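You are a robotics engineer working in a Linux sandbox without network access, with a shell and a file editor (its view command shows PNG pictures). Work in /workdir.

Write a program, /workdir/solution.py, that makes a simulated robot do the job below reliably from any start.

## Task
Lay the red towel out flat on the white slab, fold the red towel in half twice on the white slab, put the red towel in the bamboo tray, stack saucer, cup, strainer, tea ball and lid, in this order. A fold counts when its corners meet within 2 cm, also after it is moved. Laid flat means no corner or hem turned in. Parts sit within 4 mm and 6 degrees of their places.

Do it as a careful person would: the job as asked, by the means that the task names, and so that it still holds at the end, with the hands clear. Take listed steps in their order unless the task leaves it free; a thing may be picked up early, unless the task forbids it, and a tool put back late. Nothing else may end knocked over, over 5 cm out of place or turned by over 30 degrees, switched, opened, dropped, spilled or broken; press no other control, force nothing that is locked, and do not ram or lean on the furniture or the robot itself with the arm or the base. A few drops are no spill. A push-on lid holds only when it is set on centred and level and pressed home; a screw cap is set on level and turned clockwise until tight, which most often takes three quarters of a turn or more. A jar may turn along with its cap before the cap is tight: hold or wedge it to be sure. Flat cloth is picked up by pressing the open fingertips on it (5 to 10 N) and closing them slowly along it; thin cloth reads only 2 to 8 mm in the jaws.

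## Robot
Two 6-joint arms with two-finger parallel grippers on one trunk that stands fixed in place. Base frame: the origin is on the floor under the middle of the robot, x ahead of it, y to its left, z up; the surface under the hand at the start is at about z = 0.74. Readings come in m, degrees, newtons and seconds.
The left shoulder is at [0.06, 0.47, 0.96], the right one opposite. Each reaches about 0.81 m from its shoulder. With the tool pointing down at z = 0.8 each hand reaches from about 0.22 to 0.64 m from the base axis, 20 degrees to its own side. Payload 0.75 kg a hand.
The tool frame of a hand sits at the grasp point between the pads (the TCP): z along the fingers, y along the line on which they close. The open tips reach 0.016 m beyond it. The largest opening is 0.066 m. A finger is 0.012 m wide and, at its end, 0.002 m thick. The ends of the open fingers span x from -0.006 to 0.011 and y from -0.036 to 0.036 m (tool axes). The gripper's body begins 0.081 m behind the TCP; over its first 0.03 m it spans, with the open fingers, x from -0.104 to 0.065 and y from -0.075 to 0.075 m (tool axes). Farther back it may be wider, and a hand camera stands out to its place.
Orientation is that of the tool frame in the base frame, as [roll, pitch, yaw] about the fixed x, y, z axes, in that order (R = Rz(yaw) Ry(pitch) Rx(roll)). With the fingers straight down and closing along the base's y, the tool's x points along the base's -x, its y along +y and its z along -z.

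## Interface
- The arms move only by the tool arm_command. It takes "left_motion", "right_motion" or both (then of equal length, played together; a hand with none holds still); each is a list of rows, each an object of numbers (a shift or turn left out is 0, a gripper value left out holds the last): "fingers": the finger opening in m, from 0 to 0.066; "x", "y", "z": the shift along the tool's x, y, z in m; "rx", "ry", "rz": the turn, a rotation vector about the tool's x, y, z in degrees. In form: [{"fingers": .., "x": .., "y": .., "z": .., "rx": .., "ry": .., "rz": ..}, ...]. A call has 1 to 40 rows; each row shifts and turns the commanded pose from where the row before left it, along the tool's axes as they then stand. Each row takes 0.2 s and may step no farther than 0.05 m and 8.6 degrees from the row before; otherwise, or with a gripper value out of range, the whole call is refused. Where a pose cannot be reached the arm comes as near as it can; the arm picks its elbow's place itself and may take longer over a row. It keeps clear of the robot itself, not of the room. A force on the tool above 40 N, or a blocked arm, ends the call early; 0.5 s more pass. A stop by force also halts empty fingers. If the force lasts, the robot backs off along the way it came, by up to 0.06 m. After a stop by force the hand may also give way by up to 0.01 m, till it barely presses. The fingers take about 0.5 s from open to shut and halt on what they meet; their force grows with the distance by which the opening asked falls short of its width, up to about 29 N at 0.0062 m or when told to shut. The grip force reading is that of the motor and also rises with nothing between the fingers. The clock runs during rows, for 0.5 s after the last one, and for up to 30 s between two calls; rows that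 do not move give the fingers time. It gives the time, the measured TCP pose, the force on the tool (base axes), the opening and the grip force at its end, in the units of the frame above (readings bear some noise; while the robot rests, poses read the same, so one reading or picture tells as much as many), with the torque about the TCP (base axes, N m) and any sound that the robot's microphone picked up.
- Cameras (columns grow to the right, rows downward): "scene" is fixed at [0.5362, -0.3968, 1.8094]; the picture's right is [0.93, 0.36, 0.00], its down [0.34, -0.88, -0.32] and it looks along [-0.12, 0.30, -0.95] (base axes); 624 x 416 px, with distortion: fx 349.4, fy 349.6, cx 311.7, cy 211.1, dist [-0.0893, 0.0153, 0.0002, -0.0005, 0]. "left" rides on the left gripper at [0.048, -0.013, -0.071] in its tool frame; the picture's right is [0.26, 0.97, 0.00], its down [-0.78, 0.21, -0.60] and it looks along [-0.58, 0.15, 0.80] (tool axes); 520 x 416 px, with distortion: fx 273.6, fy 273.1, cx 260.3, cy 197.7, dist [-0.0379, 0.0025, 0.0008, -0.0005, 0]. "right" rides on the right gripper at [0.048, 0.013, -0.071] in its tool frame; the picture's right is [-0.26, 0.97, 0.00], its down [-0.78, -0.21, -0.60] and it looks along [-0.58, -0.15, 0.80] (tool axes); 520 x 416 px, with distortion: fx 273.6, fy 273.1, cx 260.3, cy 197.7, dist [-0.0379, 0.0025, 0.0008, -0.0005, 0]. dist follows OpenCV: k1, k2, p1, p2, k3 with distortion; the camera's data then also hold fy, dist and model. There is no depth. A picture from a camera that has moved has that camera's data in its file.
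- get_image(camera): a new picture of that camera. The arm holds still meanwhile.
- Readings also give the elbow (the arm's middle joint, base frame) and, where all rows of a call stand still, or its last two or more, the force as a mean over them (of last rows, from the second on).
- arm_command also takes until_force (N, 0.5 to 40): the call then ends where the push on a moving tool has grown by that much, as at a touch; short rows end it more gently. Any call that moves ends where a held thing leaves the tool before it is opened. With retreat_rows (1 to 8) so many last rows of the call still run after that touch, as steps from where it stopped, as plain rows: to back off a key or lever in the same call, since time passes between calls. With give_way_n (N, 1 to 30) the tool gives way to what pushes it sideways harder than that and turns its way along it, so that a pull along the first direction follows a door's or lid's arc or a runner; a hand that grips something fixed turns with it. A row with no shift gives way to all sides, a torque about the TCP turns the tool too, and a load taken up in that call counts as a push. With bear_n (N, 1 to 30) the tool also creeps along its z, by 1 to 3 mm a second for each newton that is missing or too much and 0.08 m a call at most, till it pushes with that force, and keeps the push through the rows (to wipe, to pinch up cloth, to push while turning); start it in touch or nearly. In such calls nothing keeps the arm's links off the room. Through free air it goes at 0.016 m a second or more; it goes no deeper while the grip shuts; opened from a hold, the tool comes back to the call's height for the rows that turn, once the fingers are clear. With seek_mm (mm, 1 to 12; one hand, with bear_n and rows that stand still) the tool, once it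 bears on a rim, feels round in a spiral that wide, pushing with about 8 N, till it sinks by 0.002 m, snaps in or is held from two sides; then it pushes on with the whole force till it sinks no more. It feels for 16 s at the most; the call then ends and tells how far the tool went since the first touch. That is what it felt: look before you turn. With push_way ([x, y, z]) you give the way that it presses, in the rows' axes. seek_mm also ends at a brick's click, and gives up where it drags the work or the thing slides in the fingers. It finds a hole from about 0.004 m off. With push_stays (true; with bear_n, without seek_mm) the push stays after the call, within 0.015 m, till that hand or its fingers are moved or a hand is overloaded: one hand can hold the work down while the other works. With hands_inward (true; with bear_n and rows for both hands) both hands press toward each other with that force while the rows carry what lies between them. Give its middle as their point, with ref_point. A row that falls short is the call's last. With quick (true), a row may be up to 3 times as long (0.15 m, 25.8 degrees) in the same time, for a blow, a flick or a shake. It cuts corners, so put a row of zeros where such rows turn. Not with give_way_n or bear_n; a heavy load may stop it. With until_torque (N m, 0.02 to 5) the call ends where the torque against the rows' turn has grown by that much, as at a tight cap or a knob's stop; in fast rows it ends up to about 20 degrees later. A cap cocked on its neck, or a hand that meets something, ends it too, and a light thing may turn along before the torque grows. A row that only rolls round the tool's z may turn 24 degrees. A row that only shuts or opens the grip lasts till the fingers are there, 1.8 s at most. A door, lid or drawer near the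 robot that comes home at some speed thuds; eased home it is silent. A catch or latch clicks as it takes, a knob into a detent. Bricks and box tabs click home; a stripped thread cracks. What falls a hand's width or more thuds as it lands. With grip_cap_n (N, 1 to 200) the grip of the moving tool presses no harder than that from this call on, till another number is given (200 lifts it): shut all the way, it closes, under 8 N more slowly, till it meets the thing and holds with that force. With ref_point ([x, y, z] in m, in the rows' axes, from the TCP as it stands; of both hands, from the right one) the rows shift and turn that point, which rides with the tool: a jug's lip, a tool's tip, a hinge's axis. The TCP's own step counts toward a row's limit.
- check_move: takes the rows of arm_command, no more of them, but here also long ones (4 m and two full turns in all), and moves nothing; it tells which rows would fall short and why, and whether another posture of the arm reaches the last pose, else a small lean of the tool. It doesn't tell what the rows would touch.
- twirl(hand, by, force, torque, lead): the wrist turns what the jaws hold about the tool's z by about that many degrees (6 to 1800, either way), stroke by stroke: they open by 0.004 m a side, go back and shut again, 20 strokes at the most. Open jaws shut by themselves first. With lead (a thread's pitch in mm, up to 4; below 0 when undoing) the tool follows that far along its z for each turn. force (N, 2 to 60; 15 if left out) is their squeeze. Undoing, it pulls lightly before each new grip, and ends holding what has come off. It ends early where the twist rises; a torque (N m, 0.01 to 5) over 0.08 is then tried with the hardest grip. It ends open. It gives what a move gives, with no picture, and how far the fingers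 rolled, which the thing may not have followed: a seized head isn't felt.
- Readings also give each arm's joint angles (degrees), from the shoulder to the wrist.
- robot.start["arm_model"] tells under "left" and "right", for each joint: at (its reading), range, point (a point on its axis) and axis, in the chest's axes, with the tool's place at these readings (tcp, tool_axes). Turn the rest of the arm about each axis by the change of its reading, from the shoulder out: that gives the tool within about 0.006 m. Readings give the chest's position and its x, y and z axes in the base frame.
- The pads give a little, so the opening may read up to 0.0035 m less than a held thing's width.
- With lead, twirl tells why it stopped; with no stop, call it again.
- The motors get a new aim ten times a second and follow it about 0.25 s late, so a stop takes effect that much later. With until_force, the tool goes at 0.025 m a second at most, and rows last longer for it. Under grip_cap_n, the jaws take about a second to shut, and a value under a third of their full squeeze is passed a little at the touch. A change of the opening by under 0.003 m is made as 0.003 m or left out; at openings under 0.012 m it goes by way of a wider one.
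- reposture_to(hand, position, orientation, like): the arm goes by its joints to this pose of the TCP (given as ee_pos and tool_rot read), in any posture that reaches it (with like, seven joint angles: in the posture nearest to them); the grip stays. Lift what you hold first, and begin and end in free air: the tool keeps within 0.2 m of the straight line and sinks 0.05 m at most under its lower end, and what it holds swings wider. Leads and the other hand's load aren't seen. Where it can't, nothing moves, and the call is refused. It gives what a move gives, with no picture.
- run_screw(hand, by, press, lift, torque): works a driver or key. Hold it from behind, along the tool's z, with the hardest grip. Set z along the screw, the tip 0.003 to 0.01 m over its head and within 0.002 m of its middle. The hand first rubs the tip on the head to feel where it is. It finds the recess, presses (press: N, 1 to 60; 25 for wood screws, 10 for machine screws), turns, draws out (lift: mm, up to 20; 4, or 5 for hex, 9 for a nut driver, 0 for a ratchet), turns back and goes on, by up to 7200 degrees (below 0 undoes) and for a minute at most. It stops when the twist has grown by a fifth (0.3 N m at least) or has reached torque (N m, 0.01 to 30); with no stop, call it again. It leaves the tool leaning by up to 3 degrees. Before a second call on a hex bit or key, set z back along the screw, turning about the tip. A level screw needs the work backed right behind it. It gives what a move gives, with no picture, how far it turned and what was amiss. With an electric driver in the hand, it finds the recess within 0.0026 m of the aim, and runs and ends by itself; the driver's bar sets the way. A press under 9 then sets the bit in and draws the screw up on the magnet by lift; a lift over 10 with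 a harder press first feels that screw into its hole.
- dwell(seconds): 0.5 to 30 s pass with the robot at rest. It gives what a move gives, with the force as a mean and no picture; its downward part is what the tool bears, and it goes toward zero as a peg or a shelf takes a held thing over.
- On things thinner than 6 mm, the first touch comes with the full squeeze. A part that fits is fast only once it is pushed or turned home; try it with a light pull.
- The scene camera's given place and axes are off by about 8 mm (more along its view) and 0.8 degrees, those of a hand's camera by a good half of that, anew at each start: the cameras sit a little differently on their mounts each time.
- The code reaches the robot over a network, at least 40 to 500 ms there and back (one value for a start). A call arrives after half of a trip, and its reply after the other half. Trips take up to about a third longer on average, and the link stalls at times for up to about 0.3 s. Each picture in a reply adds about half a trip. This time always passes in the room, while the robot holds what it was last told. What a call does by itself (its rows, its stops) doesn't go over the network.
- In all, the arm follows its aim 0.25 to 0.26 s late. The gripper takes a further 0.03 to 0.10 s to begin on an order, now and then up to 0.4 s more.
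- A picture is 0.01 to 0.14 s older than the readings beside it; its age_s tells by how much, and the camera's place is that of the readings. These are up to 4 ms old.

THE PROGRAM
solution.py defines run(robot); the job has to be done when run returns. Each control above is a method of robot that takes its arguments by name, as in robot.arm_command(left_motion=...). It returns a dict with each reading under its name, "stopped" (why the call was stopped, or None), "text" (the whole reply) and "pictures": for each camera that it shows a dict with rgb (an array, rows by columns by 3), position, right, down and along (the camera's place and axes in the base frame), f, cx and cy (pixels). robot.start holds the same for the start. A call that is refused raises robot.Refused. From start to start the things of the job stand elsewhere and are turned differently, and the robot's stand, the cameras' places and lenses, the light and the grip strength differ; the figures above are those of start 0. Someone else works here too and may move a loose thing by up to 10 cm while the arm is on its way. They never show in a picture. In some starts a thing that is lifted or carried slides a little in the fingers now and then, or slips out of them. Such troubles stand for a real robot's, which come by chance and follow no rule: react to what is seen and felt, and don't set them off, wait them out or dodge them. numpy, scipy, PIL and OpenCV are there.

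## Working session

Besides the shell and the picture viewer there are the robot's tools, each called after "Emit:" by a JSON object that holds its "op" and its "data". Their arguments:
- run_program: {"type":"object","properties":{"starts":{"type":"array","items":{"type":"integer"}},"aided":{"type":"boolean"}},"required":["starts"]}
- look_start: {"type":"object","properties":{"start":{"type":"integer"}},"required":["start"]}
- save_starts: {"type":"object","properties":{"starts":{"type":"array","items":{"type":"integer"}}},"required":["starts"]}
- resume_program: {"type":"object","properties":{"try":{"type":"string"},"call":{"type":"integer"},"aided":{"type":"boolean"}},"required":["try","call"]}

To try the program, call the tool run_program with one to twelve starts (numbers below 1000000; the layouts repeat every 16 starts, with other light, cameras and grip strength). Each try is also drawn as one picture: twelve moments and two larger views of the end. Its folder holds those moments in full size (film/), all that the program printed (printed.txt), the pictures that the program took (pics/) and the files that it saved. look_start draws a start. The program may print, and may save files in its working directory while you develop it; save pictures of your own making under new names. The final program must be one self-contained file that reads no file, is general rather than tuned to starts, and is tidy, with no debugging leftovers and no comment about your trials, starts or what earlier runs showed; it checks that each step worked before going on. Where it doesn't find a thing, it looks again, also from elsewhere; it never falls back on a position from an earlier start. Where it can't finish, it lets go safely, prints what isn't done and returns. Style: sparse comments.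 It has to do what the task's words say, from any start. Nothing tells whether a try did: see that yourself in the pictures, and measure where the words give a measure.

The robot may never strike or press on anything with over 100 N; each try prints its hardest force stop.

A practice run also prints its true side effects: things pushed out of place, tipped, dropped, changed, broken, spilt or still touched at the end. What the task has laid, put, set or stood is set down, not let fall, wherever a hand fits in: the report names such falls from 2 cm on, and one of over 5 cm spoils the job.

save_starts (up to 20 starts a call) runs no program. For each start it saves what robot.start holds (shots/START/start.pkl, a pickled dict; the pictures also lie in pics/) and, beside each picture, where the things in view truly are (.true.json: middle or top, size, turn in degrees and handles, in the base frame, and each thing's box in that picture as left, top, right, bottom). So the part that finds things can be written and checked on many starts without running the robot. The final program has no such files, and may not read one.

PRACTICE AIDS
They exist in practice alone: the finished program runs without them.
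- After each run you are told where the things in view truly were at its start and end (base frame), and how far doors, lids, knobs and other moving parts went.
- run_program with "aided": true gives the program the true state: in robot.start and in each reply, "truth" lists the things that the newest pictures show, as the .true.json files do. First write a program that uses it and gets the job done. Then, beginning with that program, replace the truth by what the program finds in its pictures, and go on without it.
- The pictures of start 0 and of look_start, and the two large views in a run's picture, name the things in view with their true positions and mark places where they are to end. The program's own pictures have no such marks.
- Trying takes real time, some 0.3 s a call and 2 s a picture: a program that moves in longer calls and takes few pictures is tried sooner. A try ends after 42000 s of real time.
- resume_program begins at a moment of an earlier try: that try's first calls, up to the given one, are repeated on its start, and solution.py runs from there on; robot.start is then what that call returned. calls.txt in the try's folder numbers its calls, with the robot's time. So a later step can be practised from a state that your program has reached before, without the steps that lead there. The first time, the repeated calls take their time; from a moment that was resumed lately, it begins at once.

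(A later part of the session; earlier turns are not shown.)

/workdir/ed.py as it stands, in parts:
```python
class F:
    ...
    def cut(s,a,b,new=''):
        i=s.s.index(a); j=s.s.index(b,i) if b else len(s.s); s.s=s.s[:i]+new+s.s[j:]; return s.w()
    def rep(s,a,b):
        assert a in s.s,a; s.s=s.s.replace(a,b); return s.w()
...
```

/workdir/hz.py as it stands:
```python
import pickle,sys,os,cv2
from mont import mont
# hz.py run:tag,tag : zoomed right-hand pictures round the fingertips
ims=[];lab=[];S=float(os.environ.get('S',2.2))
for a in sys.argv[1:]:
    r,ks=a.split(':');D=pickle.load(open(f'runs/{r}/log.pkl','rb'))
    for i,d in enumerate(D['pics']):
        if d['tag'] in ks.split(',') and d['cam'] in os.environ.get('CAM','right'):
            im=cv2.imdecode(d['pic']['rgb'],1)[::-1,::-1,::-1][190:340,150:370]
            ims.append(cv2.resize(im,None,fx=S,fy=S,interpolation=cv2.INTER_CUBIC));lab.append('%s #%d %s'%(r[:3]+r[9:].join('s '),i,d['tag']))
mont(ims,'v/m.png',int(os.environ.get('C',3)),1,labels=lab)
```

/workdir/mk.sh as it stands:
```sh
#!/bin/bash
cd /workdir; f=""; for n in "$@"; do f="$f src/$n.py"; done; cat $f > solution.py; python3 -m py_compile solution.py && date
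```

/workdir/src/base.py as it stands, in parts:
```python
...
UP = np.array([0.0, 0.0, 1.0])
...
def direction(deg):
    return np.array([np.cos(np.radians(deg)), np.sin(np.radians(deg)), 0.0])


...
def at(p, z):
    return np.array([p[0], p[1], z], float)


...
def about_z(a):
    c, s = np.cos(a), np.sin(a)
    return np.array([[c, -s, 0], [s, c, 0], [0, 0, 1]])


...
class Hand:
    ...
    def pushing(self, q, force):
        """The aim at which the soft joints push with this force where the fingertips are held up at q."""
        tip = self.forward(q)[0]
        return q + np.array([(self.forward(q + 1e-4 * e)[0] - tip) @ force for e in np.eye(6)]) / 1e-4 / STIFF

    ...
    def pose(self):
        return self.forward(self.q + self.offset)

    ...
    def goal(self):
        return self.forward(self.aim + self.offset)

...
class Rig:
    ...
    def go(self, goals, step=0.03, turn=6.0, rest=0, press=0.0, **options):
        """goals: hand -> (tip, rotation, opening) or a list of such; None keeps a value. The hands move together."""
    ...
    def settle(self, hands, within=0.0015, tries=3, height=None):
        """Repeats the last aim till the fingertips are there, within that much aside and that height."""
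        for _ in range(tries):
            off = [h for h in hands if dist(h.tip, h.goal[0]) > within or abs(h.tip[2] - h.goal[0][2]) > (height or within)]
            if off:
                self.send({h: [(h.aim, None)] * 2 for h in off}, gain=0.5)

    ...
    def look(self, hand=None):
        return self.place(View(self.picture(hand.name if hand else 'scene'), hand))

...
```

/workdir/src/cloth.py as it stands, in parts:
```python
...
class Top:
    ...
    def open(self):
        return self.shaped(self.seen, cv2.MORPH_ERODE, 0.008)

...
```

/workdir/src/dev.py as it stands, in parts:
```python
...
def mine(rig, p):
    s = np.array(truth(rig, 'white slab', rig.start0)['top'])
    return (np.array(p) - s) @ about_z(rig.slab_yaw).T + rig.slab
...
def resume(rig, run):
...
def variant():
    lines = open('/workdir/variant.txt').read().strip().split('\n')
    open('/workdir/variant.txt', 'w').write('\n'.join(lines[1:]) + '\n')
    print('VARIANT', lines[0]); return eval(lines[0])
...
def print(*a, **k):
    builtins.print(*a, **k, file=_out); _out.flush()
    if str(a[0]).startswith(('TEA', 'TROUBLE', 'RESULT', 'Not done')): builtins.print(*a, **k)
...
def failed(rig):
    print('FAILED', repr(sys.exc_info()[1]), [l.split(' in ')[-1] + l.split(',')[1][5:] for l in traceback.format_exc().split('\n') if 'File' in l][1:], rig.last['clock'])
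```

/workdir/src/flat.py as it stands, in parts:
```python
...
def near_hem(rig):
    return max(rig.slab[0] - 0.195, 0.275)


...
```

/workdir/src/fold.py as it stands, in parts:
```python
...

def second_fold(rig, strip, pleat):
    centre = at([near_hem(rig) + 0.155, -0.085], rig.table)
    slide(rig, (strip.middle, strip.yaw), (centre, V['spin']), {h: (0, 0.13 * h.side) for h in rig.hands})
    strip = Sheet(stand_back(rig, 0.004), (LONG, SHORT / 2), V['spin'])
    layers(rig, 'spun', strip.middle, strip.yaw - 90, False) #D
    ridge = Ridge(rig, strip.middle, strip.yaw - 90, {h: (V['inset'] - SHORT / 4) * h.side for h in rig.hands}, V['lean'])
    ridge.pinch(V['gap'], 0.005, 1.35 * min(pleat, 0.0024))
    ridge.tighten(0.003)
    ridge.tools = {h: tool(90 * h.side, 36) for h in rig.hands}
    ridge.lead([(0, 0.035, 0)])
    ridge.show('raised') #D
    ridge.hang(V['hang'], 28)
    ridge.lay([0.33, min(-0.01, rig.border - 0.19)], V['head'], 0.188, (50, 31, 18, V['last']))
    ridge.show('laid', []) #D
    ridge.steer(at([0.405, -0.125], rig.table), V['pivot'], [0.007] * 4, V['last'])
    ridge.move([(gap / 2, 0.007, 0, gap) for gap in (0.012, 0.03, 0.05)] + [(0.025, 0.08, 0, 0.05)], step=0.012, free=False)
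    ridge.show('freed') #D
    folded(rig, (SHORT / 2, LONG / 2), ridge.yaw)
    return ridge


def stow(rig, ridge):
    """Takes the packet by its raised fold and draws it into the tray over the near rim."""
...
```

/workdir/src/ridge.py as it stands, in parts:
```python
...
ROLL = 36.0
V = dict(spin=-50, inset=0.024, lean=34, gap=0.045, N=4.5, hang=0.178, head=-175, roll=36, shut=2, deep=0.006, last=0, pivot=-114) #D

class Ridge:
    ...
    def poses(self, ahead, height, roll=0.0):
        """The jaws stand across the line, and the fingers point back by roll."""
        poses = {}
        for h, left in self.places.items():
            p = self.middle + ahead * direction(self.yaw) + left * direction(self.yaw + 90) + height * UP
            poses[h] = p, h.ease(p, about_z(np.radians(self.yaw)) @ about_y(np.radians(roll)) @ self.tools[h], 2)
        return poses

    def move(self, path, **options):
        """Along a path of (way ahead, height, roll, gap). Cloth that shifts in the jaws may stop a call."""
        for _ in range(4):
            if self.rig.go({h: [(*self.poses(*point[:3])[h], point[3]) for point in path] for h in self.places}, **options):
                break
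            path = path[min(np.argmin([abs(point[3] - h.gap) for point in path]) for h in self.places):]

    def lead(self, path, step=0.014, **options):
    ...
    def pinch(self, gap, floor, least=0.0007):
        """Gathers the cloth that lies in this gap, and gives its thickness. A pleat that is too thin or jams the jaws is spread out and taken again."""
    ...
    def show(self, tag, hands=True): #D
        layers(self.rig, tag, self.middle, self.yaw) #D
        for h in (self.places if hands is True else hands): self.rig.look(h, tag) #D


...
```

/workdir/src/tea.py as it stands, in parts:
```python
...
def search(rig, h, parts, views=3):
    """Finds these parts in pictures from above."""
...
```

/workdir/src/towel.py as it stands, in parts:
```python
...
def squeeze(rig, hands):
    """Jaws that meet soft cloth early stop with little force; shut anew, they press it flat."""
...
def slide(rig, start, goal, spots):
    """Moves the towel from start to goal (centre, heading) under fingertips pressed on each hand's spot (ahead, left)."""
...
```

```bash
cd /workdir && cat ed.py; cp src/ridge.py old/ridge_v161.py; cp src/fold.py old/fold_v161.py; python3 - <<'E'
from ed import F
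f=F('ridge')
f.rep('''    def move(self, path, **options):
        """Along a path of (way ahead, height, roll, gap). Cloth that shifts in the jaws may stop a call."""
        for _ in range(4):
            if self.rig.go({h: [(*self.poses(*point[:3])[h], point[3]) for point in path] for h in self.places}, **options):
                break
            path = path[min(np.argmin([abs(point[3] - h.gap) for point in path]) for h in self.places):]
''','''    def move(self, path, hands=None, **options):
        """Along a path of (way ahead, height, roll, gap). Cloth that shifts in the jaws may stop a call."""
        hands = hands or list(self.places)
        for _ in range(4):
            if self.rig.go({h: [(*self.poses(*point[:3])[h], point[3]) for point in path] for h in hands}, **options):
                break
            path = path[min(np.argmin([abs(point[3] - h.gap) for point in path]) for h in hands):]

    def gather(self, hands, gap, floor, force):
        self.move([(0, floor + 0.01, 0, gap)], hands, step=0.006)
        self.rig.settle(hands, 0.0015, height=0.005)
        self.move([(0, floor, 0, gap)], hands, step=0.005, free=False)
        for h in hands: print('   down', h.name, ((h.tip - h.goal[0]) @ about_z(np.radians(self.yaw)) * 1000).round(1), 'tilt %.0f' % np.degrees(np.arccos(-h.pose[1][2, 2]))) #D
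        self.move([(0, floor, 0, w) for w in (gap, *np.linspace(gap, 0.014, 7))], hands, press=force)
        if V.get('peek') and hands == [self.rig.right]: self.rig.look(self.rig.right, 'half shut') #D
        self.move([(0, floor, 0, 0)] * 2, hands, press=min(force, V['shut']))
        print('   shut', [(h.gap, h.grip) for h in hands]) #D
        squeeze(self.rig, hands)
''')
f=F('fold')
f.rep('''    ridge.pinch(V['gap'], 0.005, 1.35 * min(pleat, 0.0024))
''','''    pinch_both_layers(rig, ridge)
''')
f.rep('''def second_fold(rig, strip, pleat):
    centre = at([near_hem(rig) + 0.155, -0.085], rig.table)
    slide(rig, (strip.middle, strip.yaw), (centre, V['spin']), {h: (0, 0.13 * h.side) for h in rig.hands})
''','''def pinch_both_layers(rig, ridge):
    ridge.move([(0, height, 0, V['gap']) for height in (0.07, 0.025)])
    ridge.gather([rig.left], V['gap'], 0.005, V['N'])
    ridge.show('spine', [rig.right]) #D
    if V['lift']:
        ridge.move([(0, 0.005 + V['lift'], 0, 0)], [rig.left], step=0.005)
        ridge.show('lifted', [rig.right]) #D
    ridge.gather([rig.right], V['gapr'], V['floor'], V['Nr'])
    ridge.show('pinched', [rig.right]); print('   grip', [h.grip for h in rig.hands]) #D


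def second_fold(rig, strip, pleat):
    centre = at([near_hem(rig) + 0.155, -0.085], rig.table)
    if strip: slide(rig, (strip.middle, strip.yaw), (centre, V['spin']), {h: (0, 0.13 * h.side) for h in rig.hands})
''')
f.rep('''    ridge.show('raised') #D
''','''    ridge.show('raised', [rig.right]) #D
    if V.get('stop'): raise Slip #D
''')
f.rep('''    ridge.move([(gap / 2, 0.007''','''    ridge.show('steered') #D
    ridge.move([(gap / 2, 0.007''')
F('ridge').rep("pivot=-114)","pivot=-114, lift=0.01, gapr=0.045, floor=0.005, Nr=2)")
E
cat > src/e63.py <<'E'

def job(rig):
    resume(rig, '161')
    V.update(variant())
    try:
        r = second_fold(rig, None, 0.002)
        if V.get('all'): stow(rig, r)
    except Slip:
        failed(rig)
E
./mk.sh base cam calib cloth dev towel ridge flat tray fold e63
cat > variant.txt <<'E'
dict(peek=1, lift=0.01)
dict(peek=1, lift=0.01)
dict(peek=1, lift=0.01)
dict(peek=1, lift=0.01)
E
cat f2.sh
```

```text
class F:
    def __init__(s,n): s.n=n if '.' in n else f'/workdir/src/{n}.py'; s.s=open(s.n).read()
    def cut(s,a,b,new=''):
        i=s.s.index(a); j=s.s.index(b,i) if b else len(s.s); s.s=s.s[:i]+new+s.s[j:]; return s.w()
    def rep(s,a,b):
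        assert a in s.s,a; s.s=s.s.replace(a,b); return s.w()
    def w(s): open(s.n,'w').write(s.s); return s
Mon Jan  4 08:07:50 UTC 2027
for r in "$@"; do grep -v "sheet\|\[job\|\[second\|\[folded\|tray\|^touch\|^freed\|^before\|^half\|^shut\|^rim\|^down\|FAILED" runs/${r}_start*/mine.txt | sed 's/hands \[[^]]*\]//' | cut -c1-200; done
```

Emit:
{"op": "resume_program", "data": {"try": "161_start34", "call": 146, "aided": true}}

```text
start 34: the program ran to its end; ended at 388 s after 50 calls; force stops 0; side effects: towel tray was pushed out of place; picture: runs/162_start34/film.png
truly, at the start (base frame, m): red towel middle [0.595, 0.174, 0.762], its own corners [[0.614, 0.284, 0.742], [0.545, 0.157, 0.741], [0.584, 0.044, 0.741], [0.68, 0.236, 0.741]], 23% lying open; white slab top [0.448, 0.03, 0.74], turned -90.0 degrees; towel tray top [0.466, -0.365, 0.746], turned -78.0 degrees; green saucer middle [0.314, 0.348, 0.757], turned -168.0 degrees; green tea cup middle [0.676, 0.348, 0.773], turned 108.0 degrees; tea strainer middle [0.435, 0.305, 0.771], turned 163.0 degrees; pressed tea ball middle [0.535, 0.327, 0.762], turned -91.0 degrees; green cup lid middle [0.483, 0.446, 0.766], turned 3.0 degrees; tea board middle [0.423, 0.375, 0.747], turned -90.0 degrees; bamboo tray middle [0.466, -0.365, 0.751], turned -78.0 degrees
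truly, at the end (base frame, m): red towel middle [0.417, -0.02, 0.75], its own corners [[0.546, 0.003, 0.741], [0.533, -0.013, 0.753], [0.372, 0.117, 0.754], [0.408, 0.118, 0.757]], 34% lying open; white slab top [0.448, 0.03, 0.74], turned -90.0 degrees; towel tray top [0.369, -0.513, 0.746], turned 176.0 degrees; green saucer middle [0.314, 0.348, 0.757], turned -168.0 degrees; green tea cup middle [0.676, 0.348, 0.773], turned 108.0 degrees; tea strainer middle [0.435, 0.305, 0.771], turned 163.0 degrees; pressed tea ball middle [0.535, 0.327, 0.762], turned -91.0 degrees; green cup lid middle [0.483, 0.446, 0.766], turned 3.0 degrees; bamboo tray middle [0.369, -0.513, 0.751], turned 176.0 degrees; tea board middle [0.423, 0.375, 0.747], turned -90.0 degrees
```

```bash
cd /workdir; cat > f2.sh <<'E'
for r in "$@"; do grep -hv "sheet\|\[job\|\[second\|\[folded\|tray\|^touch\|^before\|^half\|^shut\|^rim\|^down\|FAILED\|^FOLD" runs/${r}_start*/mine.txt | sed 's/hands \[[^]]*\] \[[^]]*\]//; s/, /,/g' | cut -c1-200; done
E
bash f2.sh 162; S=1.8 C=3 python3 hz.py "162_start34:spine,lifted,half shut,pinched,raised"
```

```text
VARIANT dict(peek=1,lift=0.01)
spun t=306 pairs 383 391 cross 10 8 all 391 [[195,66,18],[-188,63,14],[-195,66,10],[197,68,8]]
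   down left [1.4 1.4 2.6] tilt 33
   shut [(0.002,33.0)]
spine t=325 pairs 362 383 cross 17 9 all 383 [[180,43,19],[-182,49,14],[-190,52,10],[192,45,8]]  0.002 0.0449
lifted t=327 pairs 361 383 cross 17 9 all 383 [[179,44,19],[-182,48,14],[-190,50,10],[192,45,8]]  0.002 0.0449
   down right [-2.1 -0.7  0.7] tilt 34
   shut [(0.0062,8.1)]
pinched t=345 pairs 319 350 cross 15 25 all 350 [[167,62,20],[-152,71,9],[-176,64,12],[174,67,8]]  0.002 0.0031
   grip [33.2,20.5]
raised t=347 pairs 316 346 cross 14 24 all 346 [[170,58,19],[-145,70,10],[-169,65,12],[177,63,8]]  0.002 0.0023
hang t=356 pairs 46 38 cross 138 165 all 165 [[-287,57,49],[-327,50,71],[-283,-101,22],[-272,-71,1]]  0.002 0.0023
   flung 1.8
laid t=361 pairs 24 30 cross 187 207 all 210 [[-177,68,1],[-156,64,12],[-196,-140,25],[-211,-115,16]]  0.002 0.0023
steered t=366 pairs 24 35 cross 182 206 all 209 [[-168,75,1],[-149,69,13],[-205,-130,15],[-221,-98,17]]  0.0016 0.0023
freed t=370 pairs 24 36 cross 180 207 all 208 [[-172,75,1],[-153,69,13],[-207,-130,14],[-222,-98,17]]  0.0503 0.0499
CHECK False [[-56,7,37,-63],[-16,37,70,-39]]
```

View /workdir/v/m.png

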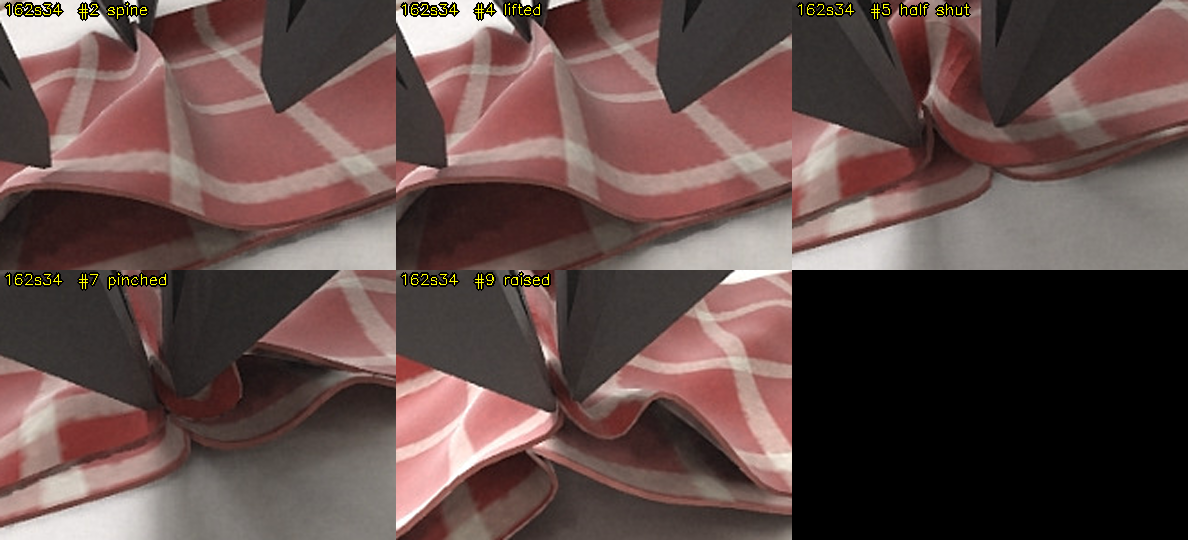

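```bash
cd /workdir; python3 - <<'E'
from ed import F
f=F('fold')
f.cut('def pinch_both_layers','def second_fold','''def pinch_both_layers(rig, ridge):
    gap, floor, start = V['gap'], 0.005, ridge.middle
    ridge.move([(0, height, 0, gap) for height in (0.07, 0.025)])
    ridge.move([(0, floor + 0.01, 0, gap)], step=0.006)
    rig.settle(rig.hands, 0.0015, height=0.005)
    ridge.move([(0, floor, 0, gap)], step=0.005, free=False)
    n, lead = V['rows'], V['lead']
    closing = list(np.linspace(gap, 0.014, n))
    gaps = {rig.left: [gap] + closing + [V['lend']] * lead, rig.right: [gap] * (1 + lead) + closing}
    goals = {h: [] for h in rig.hands}
    for k, way in enumerate([0, *np.linspace(0, V['drift'], n + lead + 1)[1:]]):
        ridge.middle = start - way * direction(ridge.yaw + 90)
        for h, pose in ridge.poses(0, floor).items():
            goals[h].append((*pose, gaps[h][k]))
    ok = rig.go(goals, press=V['N'])
    print('   closing', ok, [h.gap for h in rig.hands], [((h.tip - ridge.poses(0, floor)[h][0]) @ about_z(np.radians(ridge.yaw)) * 1000).round(1) for h in rig.hands]) #D
    if not ok:
        ridge.move([(0, floor, 0, w) for w in np.linspace(max(h.gap for h in rig.hands), 0.014, 4)], press=V['N'])
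    for h in rig.hands: rig.look(h, 'half shut') #D
    ridge.move([(0, floor, 0, 0)] * 2, press=V['shut'])
    print('   shut', [(h.gap, h.grip) for h in rig.hands]) #D
    squeeze(rig, rig.hands)
    ridge.show('pinched', []); print('   grip', [h.grip for h in rig.hands]) #D


''')
F('ridge').rep("Nr=2)","Nr=2, rows=7, lead=0, lend=0.014, drift=0.045)")
E
./mk.sh base cam calib cloth dev towel ridge flat tray fold e63
cat > variant.txt <<'E'
dict(drift=0.05)
E
```

```text
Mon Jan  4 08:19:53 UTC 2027
```

Emit:
{"op": "resume_program", "data": {"try": "161_start34", "call": 146, "aided": true}}

```text
start 34: the program ran to its end; ended at 369 s after 38 calls; force stops 0; side effects: towel tray was pushed out of place; picture: runs/163_start34/film.png
truly, at the start (base frame, m): red towel middle [0.595, 0.174, 0.762], its own corners [[0.614, 0.284, 0.742], [0.545, 0.157, 0.741], [0.584, 0.044, 0.741], [0.68, 0.236, 0.741]], 23% lying open; white slab top [0.448, 0.03, 0.74], turned -90.0 degrees; towel tray top [0.466, -0.365, 0.746], turned -78.0 degrees; green saucer middle [0.314, 0.348, 0.757], turned -168.0 degrees; green tea cup middle [0.676, 0.348, 0.773], turned 108.0 degrees; tea strainer middle [0.435, 0.305, 0.771], turned 163.0 degrees; pressed tea ball middle [0.535, 0.327, 0.762], turned -91.0 degrees; green cup lid middle [0.483, 0.446, 0.766], turned 3.0 degrees; tea board middle [0.423, 0.375, 0.747], turned -90.0 degrees; bamboo tray middle [0.466, -0.365, 0.751], turned -78.0 degrees
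truly, at the end (base frame, m): red towel middle [0.448, -0.058, 0.745], its own corners [[0.547, -0.012, 0.741], [0.537, 0.0, 0.757], [0.542, 0.005, 0.754], [0.548, -0.002, 0.741]], 27% lying open; white slab top [0.448, 0.03, 0.74], turned -90.0 degrees; towel tray top [0.369, -0.513, 0.746], turned 176.0 degrees; green saucer middle [0.314, 0.348, 0.757], turned -168.0 degrees; green tea cup middle [0.676, 0.348, 0.773], turned 108.0 degrees; tea strainer middle [0.435, 0.305, 0.771], turned 163.0 degrees; pressed tea ball middle [0.535, 0.327, 0.762], turned -91.0 degrees; green cup lid middle [0.483, 0.446, 0.766], turned 3.0 degrees; bamboo tray middle [0.369, -0.513, 0.751], turned 176.0 degrees; tea board middle [0.423, 0.375, 0.747], turned -90.0 degrees
```

```bash
cd /workdir; bash f2.sh 163; CAM="left right" S=1.8 C=3 python3 hz.py "163_start34:half shut,pinched,raised"
```

```text
VARIANT dict(drift=0.05)
spun t=306 pairs 383 391 cross 10 8 all 391 [[195,66,18],[-188,63,14],[-194,66,10],[197,68,8]]
   closing True [0.0137,0.0125] [array([-0.8,-1.7,-1.4]),array([ 2. ,10.9,-0.1])]
   shut [(0.002,33.0),(0.0043,5.2)]
!! hands 12 mm apart 324.3
!! hands 12 mm apart 325.8
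pinched t=327 pairs 319 333 cross 14 9 all 333 [[165,87,19],[-154,89,14],[-161,93,10],[171,92,8]]  0.002 0.0035
   grip [32.9,32.6]
raised t=329 pairs 315 328 cross 14 9 all 328 [[162,80,19],[-153,83,15],[-160,87,10],[168,87,8]]  0.002 0.0035
hang t=337 pairs 61 30 cross 28 21 all 61 [[-266,58,46],[-324,47,62],[-314,44,44],[-293,64,38]]  0.002 0.0035
   flung 1.6
laid t=342 pairs 24 17 cross 10 7 all 24 [[-165,75,1],[-172,60,18],[-177,62,15],[-175,71,1]]  0.002 0.0035
steered t=347 pairs 23 17 cross 9 7 all 23 [[-165,75,1],[-171,60,17],[-177,63,15],[-173,72,1]]  0.002 0.0031
freed t=351 pairs 22 16 cross 10 8 all 22 [[-159,82,1],[-166,68,17],[-173,70,14],[-169,79,1]]  0.0503 0.0499
CHECK False [[1,4,4,2],[6,11,12,14]]
```

View /workdir/v/m.png

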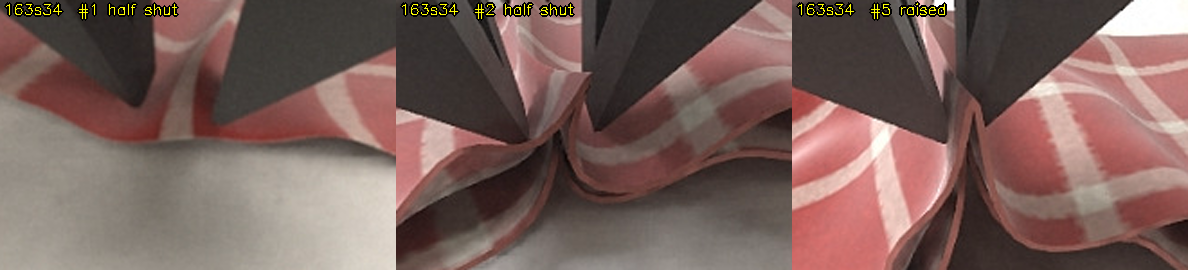

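```bash
cd /workdir && python3 - <<'E'
from ed import F
f=F('base')
f.rep("rest=0, press=0.0, **options):","rest=0, press=0.0, slant=0.0, **options):")
f.rep("h.pushing(q, -press * UP), opening)","h.pushing(q, press * (slant - UP)), opening)")
f=F('fold')
f.cut("    n, lead = V['rows']","    print('   closing'","""    goals, aside = {h: [] for h in rig.hands}, direction(ridge.yaw - 90)
    for way, width in V['plan']:
        ridge.middle = start + way / 1000 * aside
        for h, pose in ridge.poses(0, floor).items():
            goals[h].append((*pose, width / 1000))
    ok = rig.go(goals, press=V['N'], slant=V['slant'] * aside)
""")
F('ridge').rep("drift=0.045)","slant=0.3, plan=((0, 45), (4, 45), (10, 42), (16, 39), (22, 35), (26, 30), (26, 25), (26, 19), (26, 14)))")
E
./mk.sh base cam calib cloth dev towel ridge flat tray fold e63
cat > variant.txt <<'E'
dict()
E
```

```text
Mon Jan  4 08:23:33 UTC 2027
```

Emit:
{"op": "resume_program", "data": {"try": "161_start43", "call": 167, "aided": true}}

```text
start 43: the program ran to its end; ended at 348 s after 38 calls; force stops 0; side effects: towel tray was pushed out of place; picture: runs/164_start43/film.png
truly, at the start (base frame, m): red towel middle [0.598, 0.093, 0.761], its own corners [[0.636, 0.204, 0.742], [0.543, 0.086, 0.741], [0.574, -0.04, 0.741], [0.655, 0.157, 0.741]], 24% lying open; white slab top [0.498, 0.03, 0.74], turned -90.0 degrees; towel tray top [0.462, -0.335, 0.746], turned -120.0 degrees; green saucer middle [0.381, 0.341, 0.757], turned -93.0 degrees; green tea cup middle [0.542, 0.432, 0.783], turned -154.0 degrees; tea strainer middle [0.497, 0.316, 0.771], turned -93.0 degrees; pressed tea ball middle [0.584, 0.312, 0.762], turned -94.0 degrees; green cup lid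 middle [0.676, 0.446, 0.756], turned -137.0 degrees; tea board middle [0.474, 0.365, 0.747], turned -93.0 degrees; bamboo tray middle [0.462, -0.335, 0.751], turned -120.0 degrees
truly, at the end (base frame, m): red towel middle [0.445, -0.068, 0.747], its own corners [[0.557, -0.03, 0.749], [0.543, -0.056, 0.743], [0.548, -0.023, 0.741], [0.55, -0.041, 0.742]], 24% lying open; white slab top [0.498, 0.03, 0.74], turned -90.0 degrees; towel tray top [0.403, -0.509, 0.746], turned 178.0 degrees; green saucer middle [0.381, 0.341, 0.757], turned -93.0 degrees; green tea cup middle [0.542, 0.432, 0.783], turned -154.0 degrees; tea strainer middle [0.497, 0.316, 0.771], turned -93.0 degrees; pressed tea ball middle [0.584, 0.312, 0.762], turned -94.0 degrees; green cup lid middle [0.676, 0.446, 0.756], turned -137.0 degrees; bamboo tray middle [0.403, -0.509, 0.751], turned 178.0 degrees; tea board middle [0.474, 0.365, 0.747], turned -93.0 degrees
```

```bash
cd /workdir; bash f2.sh 164; CAM="left right" S=1.8 C=3 python3 hz.py "164_start43:half shut,pinched,raised"
```

```text
VARIANT dict()
spun t=294 pairs 394 393 cross 11 9 all 402 [[-203,65,5],[191,69,1],[199,65,1],[-194,69,1]]
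   closing True [0.013,0.0132] [array([-0.2,-4. , 0.6]),array([ 3.5,-5.3, 0.6])]
   shut [(0.002,33.5),(0.0035,3.4)]
pinched t=312 pairs 360 366 cross 7 11 all 371 [[-179,71,5],[181,54,1],[191,49,1],[-174,73,1]]  0.002 0.0031
   grip [33.6,31.4]
raised t=314 pairs 351 357 cross 7 11 all 362 [[-173,72,5],[177,54,1],[188,50,1],[-168,74,1]]  0.002 0.0031
hang t=321 pairs 39 38 cross 7 17 all 40 [[-330,62,50],[-292,55,42],[-298,51,27],[-323,64,53]]  0.002 0.0029
   flung 1.2
laid t=325 pairs 26 22 cross 13 34 all 34 [[-169,84,8],[-144,83,3],[-174,69,1],[-158,83,2]]  0.0018 0.0029
steered t=329 pairs 29 19 cross 12 34 all 34 [[-160,85,7],[-131,85,3],[-163,73,1],[-149,84,3]]  0.002 0.0022
freed t=332 pairs 30 18 cross 15 33 all 33 [[-149,100,9],[-120,97,3],[-152,89,1],[-136,98,2]]  0.0499 0.0495
CHECK False [[-5,-7,-11,-9],[-7,6,10,7]]
```

View /workdir/v/m.png

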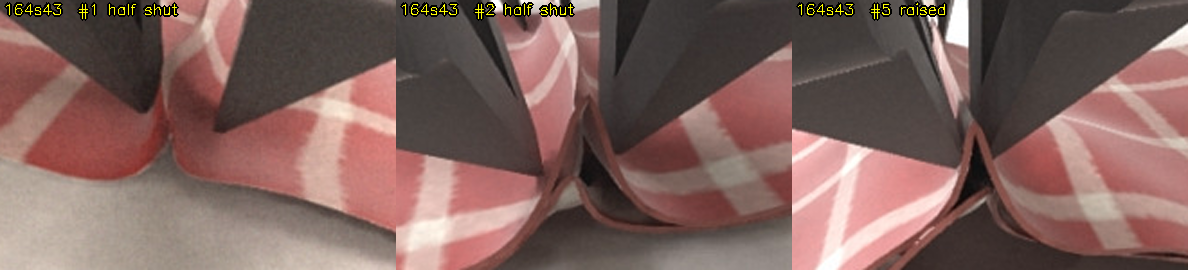

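```bash
cd /workdir && cat > d2.py <<'E'
import sys,glob,re,numpy as np
# per fold 2: along/lateral positions of bottom, inner front, inner rear, top
for pat in sys.argv[1:]:
  for f in sorted(glob.glob(f'runs/{pat}_start*/mine.txt')):
    ev=[]
    for l in open(f):
        m=re.match(r'(\w+) t=\d+ pairs.* all (\d+) (\[\[.*?\]\])(.*)',l)
        if m: ev.append((m[1],int(m[2]),np.array(eval(m[3])),m[4]))
    idx=[i for i,e in enumerate(ev) if e[0]=='spun']+[len(ev)]
    for a,b in zip(idx,idx[1:]):
        E=ev[a:b]; E=E[:next((i for i,e in enumerate(E) if e[0]=='flat'),len(E))]
        k=next((i for i,e in enumerate(E) if e[0]=='raised'),None)
        if k is None or k>2 or not any(e[0]=='laid' for e in E): continue
        c=E[0][2]; front=[i for i in range(4) if c[i,0]>0]
        fl=[e for e in ev[:a] if e[0]=='flat']
        laid=next(e for e in E if e[0]=='laid')[2]
        if fl: top=[i for i in range(4) if fl[-1][2][i,0]<0]
        else: top=[0,1] if c[0,2]+c[1,2]>c[2,2]+c[3,2] else [2,3]
        o=[next(i for i in range(4) if (i in top)==t and (i in front)==fr) for t,fr in ((1,1),(0,1),(0,0),(1,0))]
        s='%s%-3s sh%+3d'%(f[5:8],f[14:-9],(c[o[0],0]+c[o[3],0]-c[o[1],0]-c[o[2],0])/2)
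        n=0
        for e in E[1:]:
            if e[0]=='FOLD':
                n+=1
                if n!=2: continue
            elif e[0] not in('pinched','touch','laid','freed') or n: continue
            p=e[2][o]; L=np.abs(p[:,0]); s+=' %s %s'%(e[0][0],''.join('%+3d'%v for v in L-L[3]))
            if e[0] in('freed','FOLD'): s+=' y'+''.join('%+3d'%v for v in p[:3,1]-p[3,1])+' z%d'%np.ptp(p[:,2])
            s=s.replace(' +0 ',' ') if 0 else s
            if e[0]!='pinched': s+=' (%d)'%e[1]
        print(s)
E
python3 d2.py 15[1-9] 16? | cut -c1-200
```

```text
1562   sh +4 p  +5 +3 +5 +0 t  -1 +3 +5 +0 (13) l  +1 +3 +5 +0 (13) f  +5 +8 +9 +0 y +2 -2 -3 z12 (14) F  +7 +8 +8 +0 y +2 +0 -3 z12 (14)
15814  sh -5 p -16-10 -2 +0 t -25 -6 +2 +0 (26) l -22 -6 +2 +0 (24) f  -1+15+18 +0 y-20-23-18 z2 (27)
15815  sh +2 p  +1 +0 +5 +0 t -24 +7 +9 +0 (41) l -23 +7 +8 +0 (41) f -29 +2 +7 +0 y+26+10 +1 z11 (44)
15817  sh +1 p  +1 +1 +2 +0 t  -4 +2 +8 +0 (12) l  -5 +1 +8 +0 (12) f -11 -3 +6 +0 y -5 -7 -3 z1 (18) F  -2 +0 +5 +0 y -4 -4 -4 z16 (17)
15818  sh +4 p  +8 +6 +7 +0 t  +6 +8 +8 +0 (14) l  +5 +6 +7 +0 (14) f  +5 +8+11 +0 y -2 -5 -3 z13 (15) F  +7+10+10 +0 y +1 -2 +0 z13 (15)
15820  sh +2 p  +0 +0 +4 +0 t  -7 +1 +3 +0 (12) l  -6 +2 +3 +0 (11) f -12 -2 +1 +0 y +6 -2 +4 z9 (17) F  -3 +2 +3 +0 y +4 -2 +3 z10 (11)
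15822  sh +2 p  +1 +2 +4 +0 t  -5 +4 +9 +0 (18) l  -2 +4+10 +0 (17)
16138  sh -3 p  -2 +0 -1 +0 t -14 -9 -2 +0 (16) l -15 -9 -2 +0 (17) f -19-10 -2 +0 y +4 -1 +1 z2 (20)
16141  sh +2 p  +4 +3 +2 +0 t  -2 +5 +9 +0 (13) l  -7 +3 +8 +0 (17) f  +2+10+15 +0 y +4 -4 -3 z6 (16)
16334  sh +2 p +11+17 +7 +0 t  -4 +3 +6 +0 (21) l  -7 +3 +5 +0 (24) f  -7 +3 +7 +0 y+14+11 +2 z16 (22)
16443  sh -8 p  +2+12 -5 +0 t -26 +6-11 +0 (36) l -25 +5-11 +0 (34) f -29 +3-13 +0 y -3-11 -2 z8 (33)
```

```bash
cd /workdir && cat > d1.py <<'E'
import sys,glob,re,numpy as np
# per fold 1: shear (top minus bottom along the spine) and lead (top minus bottom across) by stage
for pat in sys.argv[1:]:
  for f in sorted(glob.glob(f'runs/{pat}_start*/mine.txt')):
    ev=[]
    for l in open(f):
        m=re.match(r'(\w+) t=\d+ pairs.* all (\d+) (\[\[.*?\]\])(.*)',l)
        if m: ev.append((m[1],int(m[2]),np.array(eval(m[3])),m[4]))
    idx=[i for i,e in enumerate(ev) if e[0]=='flat']+[len(ev)]
    for a,b in zip(idx,idx[1:]):
        E=ev[a:b]; c=E[0][2]
        o=[next((i for i in range(4) if (c[i,0]<0)==t and (c[i,1]>0)==s),0) for t,s in ((1,1),(1,0),(0,1),(0,0))]
        s='%s%-3s z%s'%(f[5:8],f[14:-9],''.join('%3d'%v for v in c[o,2])); seen=set()
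        for e in E:
            if e[0] in seen or e[0] not in('flat','pinched','hang','touch','FOLD','spun'): continue
            seen.add(e[0]); p=e[2][o].copy()
            if e[0]=='FOLD': p[:,:2]*=-1
            if e[0]=='spun': p=np.c_[-p[:,1],p[:,0],p[:,2]]
            d=p[:2]-p[2:]
            lead=-(p[:2,0]+p[2:,0]) if e[0] in('flat','pinched') else -d[:,2] if e[0]=='hang' else -d[:,0]
            s+=' |%s%+3d%+3d /%+3d%+3d'%(e[0][0],*d[:,1],*lead)
        print(s)
E
python3 d1.py 160 161 | cut -c1-200
```

```text
1600   z  1  1 13  4 |f +8+14 / -8 +2 |p +9 +9 / -7 +0 |h +6 +6 / -6 -9 |t +4 +7 / +1 +9 |F +4 +7 / +0 +9
1601   z  4  1  1  9 |f +5 +0 / +0 +3 |p -1 +1 /+10 +4 |h +2 -9 /-10 -7 |t +2 -1 / +2 -1 |F +1 +0 / +1 -1
16010  z  2  3  7  9 |f+10+12 / -1 +6 |p +7 +5 / -1 +7 |h +8 -5 / -3 -5 |t +4 +1 / +2 +2 |F +4 +2 / +3 +2
1603   z  1  1 11  9 |f+10 -3 / +3 -1 |p +4 +2 / +4 +4 |h+12 +0 / -9 -3 |t +1 +4 / +3 +3 |F +2 +3 / +2 +1
1605   z  1  1  1  9 |f +4 -2 / +1 +1 |p +0 +2 / +3 +3 |h +2 +2 /-10 -2 |t -1 +5 / -2 +3 |F -1 +4 / -2 +4
1606   z  4  2  1  7 |f +3 +8 / +0 +0 |p +5 +5 / -1 -3 |h +6 +6 / -8-10 |t +2 +6 / +3 +0 |F +2 +6 / +2 +0
1607   z  3  1  1 12 |f -2 -7 / +1 -6 |p -3 -3 / +2 -5 |h +1 -6 /-12-10 |t -1 +0 / +2 -2 |F -1 +0 / +2 -2
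1608   z  1  1  1  8 |f +1 -2 / +0 +0 |p -2 +0 / +3 +7 |h +3 -6 / -8 -5 |t -2 +0 / +6 +7 |F -2 +0 / +4 +4
1609   z  2  1  1  7 |f +4+14 / -1 +1 |p +3 +7 / -3 -5 |h+10 +8 /-11-12 |t +2 +9 / +0 -4 |F +2+10 / +0 -5
16132  z 12  6  1  1 |f +0 -6 / +3 -1 |p +3 +3 / -3 +5 |h +2 -1 / -5 -9 |t +0 +1 / +1 +6 |F +0 +1 / +0 +6 |s +0 +1 / -1 +5
16133  z  1  1  2 15 |f+10 +6 / -1 +4 |p +5 +0 / +2 +1 |h +8 -6 / -4 -3 |t +6 +4 / +5 +5 |F +6 +4 / +6 +4 |s +6 +3 / +5 +3
16133  z  1  1  1  7 |f+10+11 / -2 -3 |p +8 +9 / +2 -3 |h+10 +8 / -7 -9 |t +7 +8 / +4 -1 |F +6 +8 / +1 -1 |s +6 +9 / +1 -1
16134  z 16  8  1  1 |f +0 +5 / -3 -3 |p -3 +6 / -2 -4 |h -3 +0 /-19-14 |t -3 +7 / -2 -3 |F -2 +7 / -2 -4 |s -2 +7 / -2 -3
16134  z  3  1  8 10 |f -7 -6 / +1 -4 |p -7 -9 / +3 -5 |h +3 -8 / -9 -8 |t -3 -1 / +1 +2 |F -2 -2 / +1 +0 |s -3 -3 / +2 +0
16135  z  1  1  1 10 |f -2-11 / -2 +2 |p -2 -8 / -1 +7 |h +1-11 / -9 +0 |t -1 -1 / +2 +7 |F -2 -2 / +2 +4 |s -1 -3 / +2 +3
16136  z  1 12  1  1 |f -9 +1 / -1 +2 |p -9 -2 / -1 -3 |h -4 +3 / -8-10 |t -8 -3 / +2 -1 |F -8 -4 / +1 -2 |s -9 -2 / +1 -2
16136  z  1  1  2  1 |f-13 -7 / +2 -5 |p -6 -8 / +2 -3 |h -5 -7 / -8-12 |t -5 -2 / +3 +1 |F -5 -2 / +3 +1 |s -5 -3 / +2 +0
16137  z  1  1  4 11 |f -7 +2 / -8 +4 |p-10 -2 / -5 +0 |h-11 -2 /-11 -6 |t-10 +2 / +1 +1 |F -9 +2 / +1 +2 |s -9 +2 / +1 +1
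16138  z  1  1  2  4 |f +0 -2 / -1 -4 |p -1 -1 / +0 -1 |h -1 -4 / -9-11 |t -1 -3 / +5 -1 |F -2 -3 / +5 -2 |s -3 -3 / +3 -1
16139  z 13 14  1 10 |f-13 -5 / -6 -5 |p-11 -6 / -5 -4 |h-12-10 /-15-10 |t-12 -4 / +2 -3 |F-13 -1 / +0 -4
16139  z 13 16  1 10 |f +2 -4 / -5 -6 |p -1 +2 / +3 -1 |h -1 -4 /-13-12 |t -3 +2 / -3-10 |F -4 +4 / -2-10 |s -4 +3 / -3 -8
16140  z  1  1  1  9 |f+11 -5 / -2 +2 |p +3 -2 / +0 +2 |h +7-15 / -7 -5 |t +1-17 / +2+13 |F +3-17 / +2+14 |s +2-16 / +1+13
16140  z  1  1  1 10 |f -3 +0 / -1 +0 |p -2 -1 / -1 +7 |h +0 -8 / -8 -5 |t -4-16 / +0+18 |F -4-16 / +0+18 |s -3-16 / -1+18
16141  z  1  1 10  5 |f +3 -2 / +6 -4 |p +3 +2 / +5 -1 |h +9 +2 /-10-11 |t +3 +2 / +0 -1 |F +2 +1 / +0 -1 |s +2 +2 / +0 +0
16141  z  9  7  1  1 |f +4 +6 / +2 -1 |p +4 +4 / +1 -2 |h +8 +2 /-11 -8 |t +1 +6 / +4 +4 |F +3 +6 / +0 +3 |s +2 +5 / -1 +3
16142  z  1  1  1  1 |f +1 +5 / -1 +0 |p -3 +4 / +3 -5 |h +0 +1 /-11-10 |t -1 +3 / +1 -1 |F -1 +4 / +1 -2 |s +0 +4 / +2 -3
16143  z  1  2  1  6 |f -2-14 / -2 +1 |p -5 -6 / -5 +2 |h -8-12 / -7 -9 |t -8 -9 / +5 -3 |F -8 -7 / +4 -4 |s -8 -9 / +4 -4
16143  z  9 11  1  7 |f -8-14 / -4 -5 |p -8 -8 / -9 -2 |h -6-13 /-13-12 |t -7 -6 / -5 -1 |F -7 -7 / -5 -3 |s -7 -5 / -5 -2
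```

```bash
cd /workdir; cat > tl.py <<'E'
import sys,glob,re
for pat in sys.argv[1:]:
  for f in sorted(glob.glob(f'runs/{pat}*/mine.txt')):
    s=f[5:8]+'s'+f[14:-9]+':'; first=False
    for l in open(f):
        w=l.split()
        if not w: continue
        if w[0]=='hangs': s+=' h'+w[1][2:4]
        elif w[0]=='taut': s+=' T'+w[1][2:4]+'('+','.join(a+':'+b for a,b in re.findall(r'T c(\d) (\d+)',l))+')'; first=True
        elif w[0]=='sheet' and first: s+=' ='+w[1][:4]; first=False
        elif w[0]=='HEM': s+=' s'+w[1]
        elif w[0]=='iron': s+=' i'
        elif w[0]=='shear': s+=' sh'+w[1]
        elif w[0]=='TURN': s+=' TURN'; first=True
        elif w[0]=='FLAT': s+=' FLAT@%d'%float(w[-1])
        elif w[0]=='CHECK': s+=' '+w[1][0]
        elif w[0]=='FOLD':
            m=re.search(r'cross (\d+) (\d+) all (\d+)',l); s+=m and (m[3] if int(m[3])<300 else m[1]+'/'+m[2]) or ''
        elif w[0]=='FAILED': s+=' X:%s@%d\n      '%(re.findall(r"'(\w+) \d+'",l)[-1],float(w[-1]))
    print(s.rstrip())
E
python3 tl.py 161
```

```text
161s32: h43 T42(2:5,0:20) T29(2:6,3:29) =0.43 X:turn_over@203
       h23 h39 T40(2:8,0:25) T29(1:35,0:24) =0.64 X:turn_over@374
       h45 T37(2:26,0:31) h36 T36(2:30,0:34) h37 T41(2:31,0:17) T28(2:31,3:22) =0.66 X:turn_over@595
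       h45 T40(2:29,0:17) h42 T40(2:29,0:22) T31(1:18,0:22) =0.80 s3 s2 TURN =0.77 s6 s2 s2 i FLAT@953 T6/6 X:pinch@1076
       X:put_towel_away@1083
161s33: h45 T40(3:23,1:31) h44 T41(3:32,1:30) T33(3:21,2:7) =0.81 s6 s6 s1 i i i s1 i FLAT@461 T6/9 F54 X:folded@604
       h39 T35(2:31,0:70) h40 T42(2:30,0:23) T32(2:31,3:27) =0.77 s6 s1 s0 i FLAT@899 T6/11 X:pinch@1043
       X:put_towel_away@1052
161s34: h44 T42(2:10,0:25) T31(2:10,3:15) =0.88 s6 s1 i FLAT@245 T10/9 X:pinch@390
       h28 h38 T37(0:76,1:25) h45 T36(0:80,1:27) h39 T36(0:85,1:21) h45 T43(3:22,1:27) T33(3:22,2:7) =0.80 s6 s6 s1 i FLAT@870 T2/6 F22 X:folded@1017
       X:put_towel_away@1019
161s35: h36 T34(0:31,1:87) h36 T40(0:31,2:27) h45 T43(0:29,2:27) T30(3:26,2:27) =0.71 s6 s1 s0 i i s1 i FLAT@479 T10/3 X:pinch@627
       h24 h37 T35(3:40,1:15) h33 T35(3:45,1:16) h38 T36(3:43,2:9) h38 T38(3:29,2:10) T34(3:23,2:10) =0.48 X:turn_over@984
       X:put_towel_away@987
161s36: h45 T43(2:14,0:26) T31(2:16,3:3) =0.83 s6 s2 i s1 i s1 i s2 i s2 i TURN =0.91 s6 s1 i FLAT@495 T9/12 F87 X:folded@652
       h32 T25(0:15,2:155) h37 T42(0:14,2:22) T32(0:14,1:11) =0.76 s6 s0 s1 TURN =0.90 s6 i s1 i FLAT@1039 T2/6 F59 X:folded@1169
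       X:put_towel_away@1171
161s37: h38 T42(0:27,2:27) T33(3:22,2:28) =0.42 X:turn_over@161
       h42 T39(0:8,2:30) h41 T38(0:17,2:31) h40 T40(0:18,2:27) T27(0:18,1:3) =0.62 X:turn_over@396
       h28 h40 T38(0:19,2:25) h40 T38(0:41,2:24) h41 T40(0:41,2:30) T29(0:41,1:26) =0.75 s6 s6 s1 TURN =0.84 s6 s6 s1 i i i s1 i i i FLAT@1033 T3/9 X:pinch@1164
       X:put_towel_away@1172
161s38: h39 T42(0:29,2:50) T28(3:16,2:50) =0.85 s6 s1 s3 TURN =0.90 s6 s2 s2 i i i TURN =0.93 s6 s2 i FLAT@654 T4/5 F20 X:folded@774
       h39 T31(2:2,0:82) h43 T43(2:2,0:29) X:draw@925
       X:put_towel_away@943
       X:stack@1279
       X:locate@1346
       X:locate@1412
161s39: h44 T42(2:6,0:15) T34(1:13,0:17) =1.00 s3 i FLAT@223 F18/17 X:folded@258
       h24 h40 T37(1:27,3:57) h45 T36(1:27,3:9) h38 T40(1:6,3:9) T32(2:32,3:11) =0.55 X:turn_over@541
       h41 T43(1:7,3:12) T31(1:7,0:17) =1.01 s1 s3 i s1 i s2 i FLAT@842 T17/23 X:pinch@967
       X:put_towel_away@974
161s40: h43 T43(0:26,2:12) T33(3:17,2:12) =0.74 s6 s6 s6 s1 s2 i FLAT@306 T22/3 X:send@363
       h26 h45 T40(3:19,1:16) T28(3:21,2:17) =0.71 s6 s2 i i FLAT@655 T25/4 F61 X:folded@802
       X:put_towel_away@804
161s41: h45 T43(0:29,2:21) T33(3:22,2:21) =0.89 s6 s6 s1 s3 TURN =0.85 s6 s6 s2 i i i s2 i FLAT@421 T2/4 F16 X:folded@530
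       h32 X:end_of@568
       h22 h38 T36(1:38,0:16) h41 T36(2:29,0:17) h35 T35(2:29,3:14) h38 T35(2:24,3:15) h38 T42(2:23,0:16) T31(1:32,0:16) =0.83 s6 s1 s3 TURN =0.90 s6 s2 i FLAT@1133 T6/7 X:pinch@1255
       X:put_towel_away@1263
161s42: h22 h45 T42(2:19,0:22) T34(2:20,3:3) =0.71 s6 s1 s1 s1 s0 s4 TURN =0.89 s6 s4 s4 s5 i FLAT@544 T2/5 T17 T10
161s43: h45 T43(0:22,2:15) T32(3:30,2:13) =0.78 s6 s1 i FLAT@239 T10/9 X:pinch@361
       h27 h38 T38(1:67,0:17) h39 T38(2:16,0:17) h35 T33(2:17,0:23) h38 T37(1:74,0:22) T32(2:28,0:22) =0.55 X:turn_over@686
       h42 T42(2:30,0:20) T31(1:24,0:19) =0.75 s6 s1 s2 s3 s2 TURN =0.73 s6 s6 TURN =0.86 s6 s1 s2 s3 i FLAT@1204 T12/12 F101 X:folded@1357
       X:put_towel_away@1359
```

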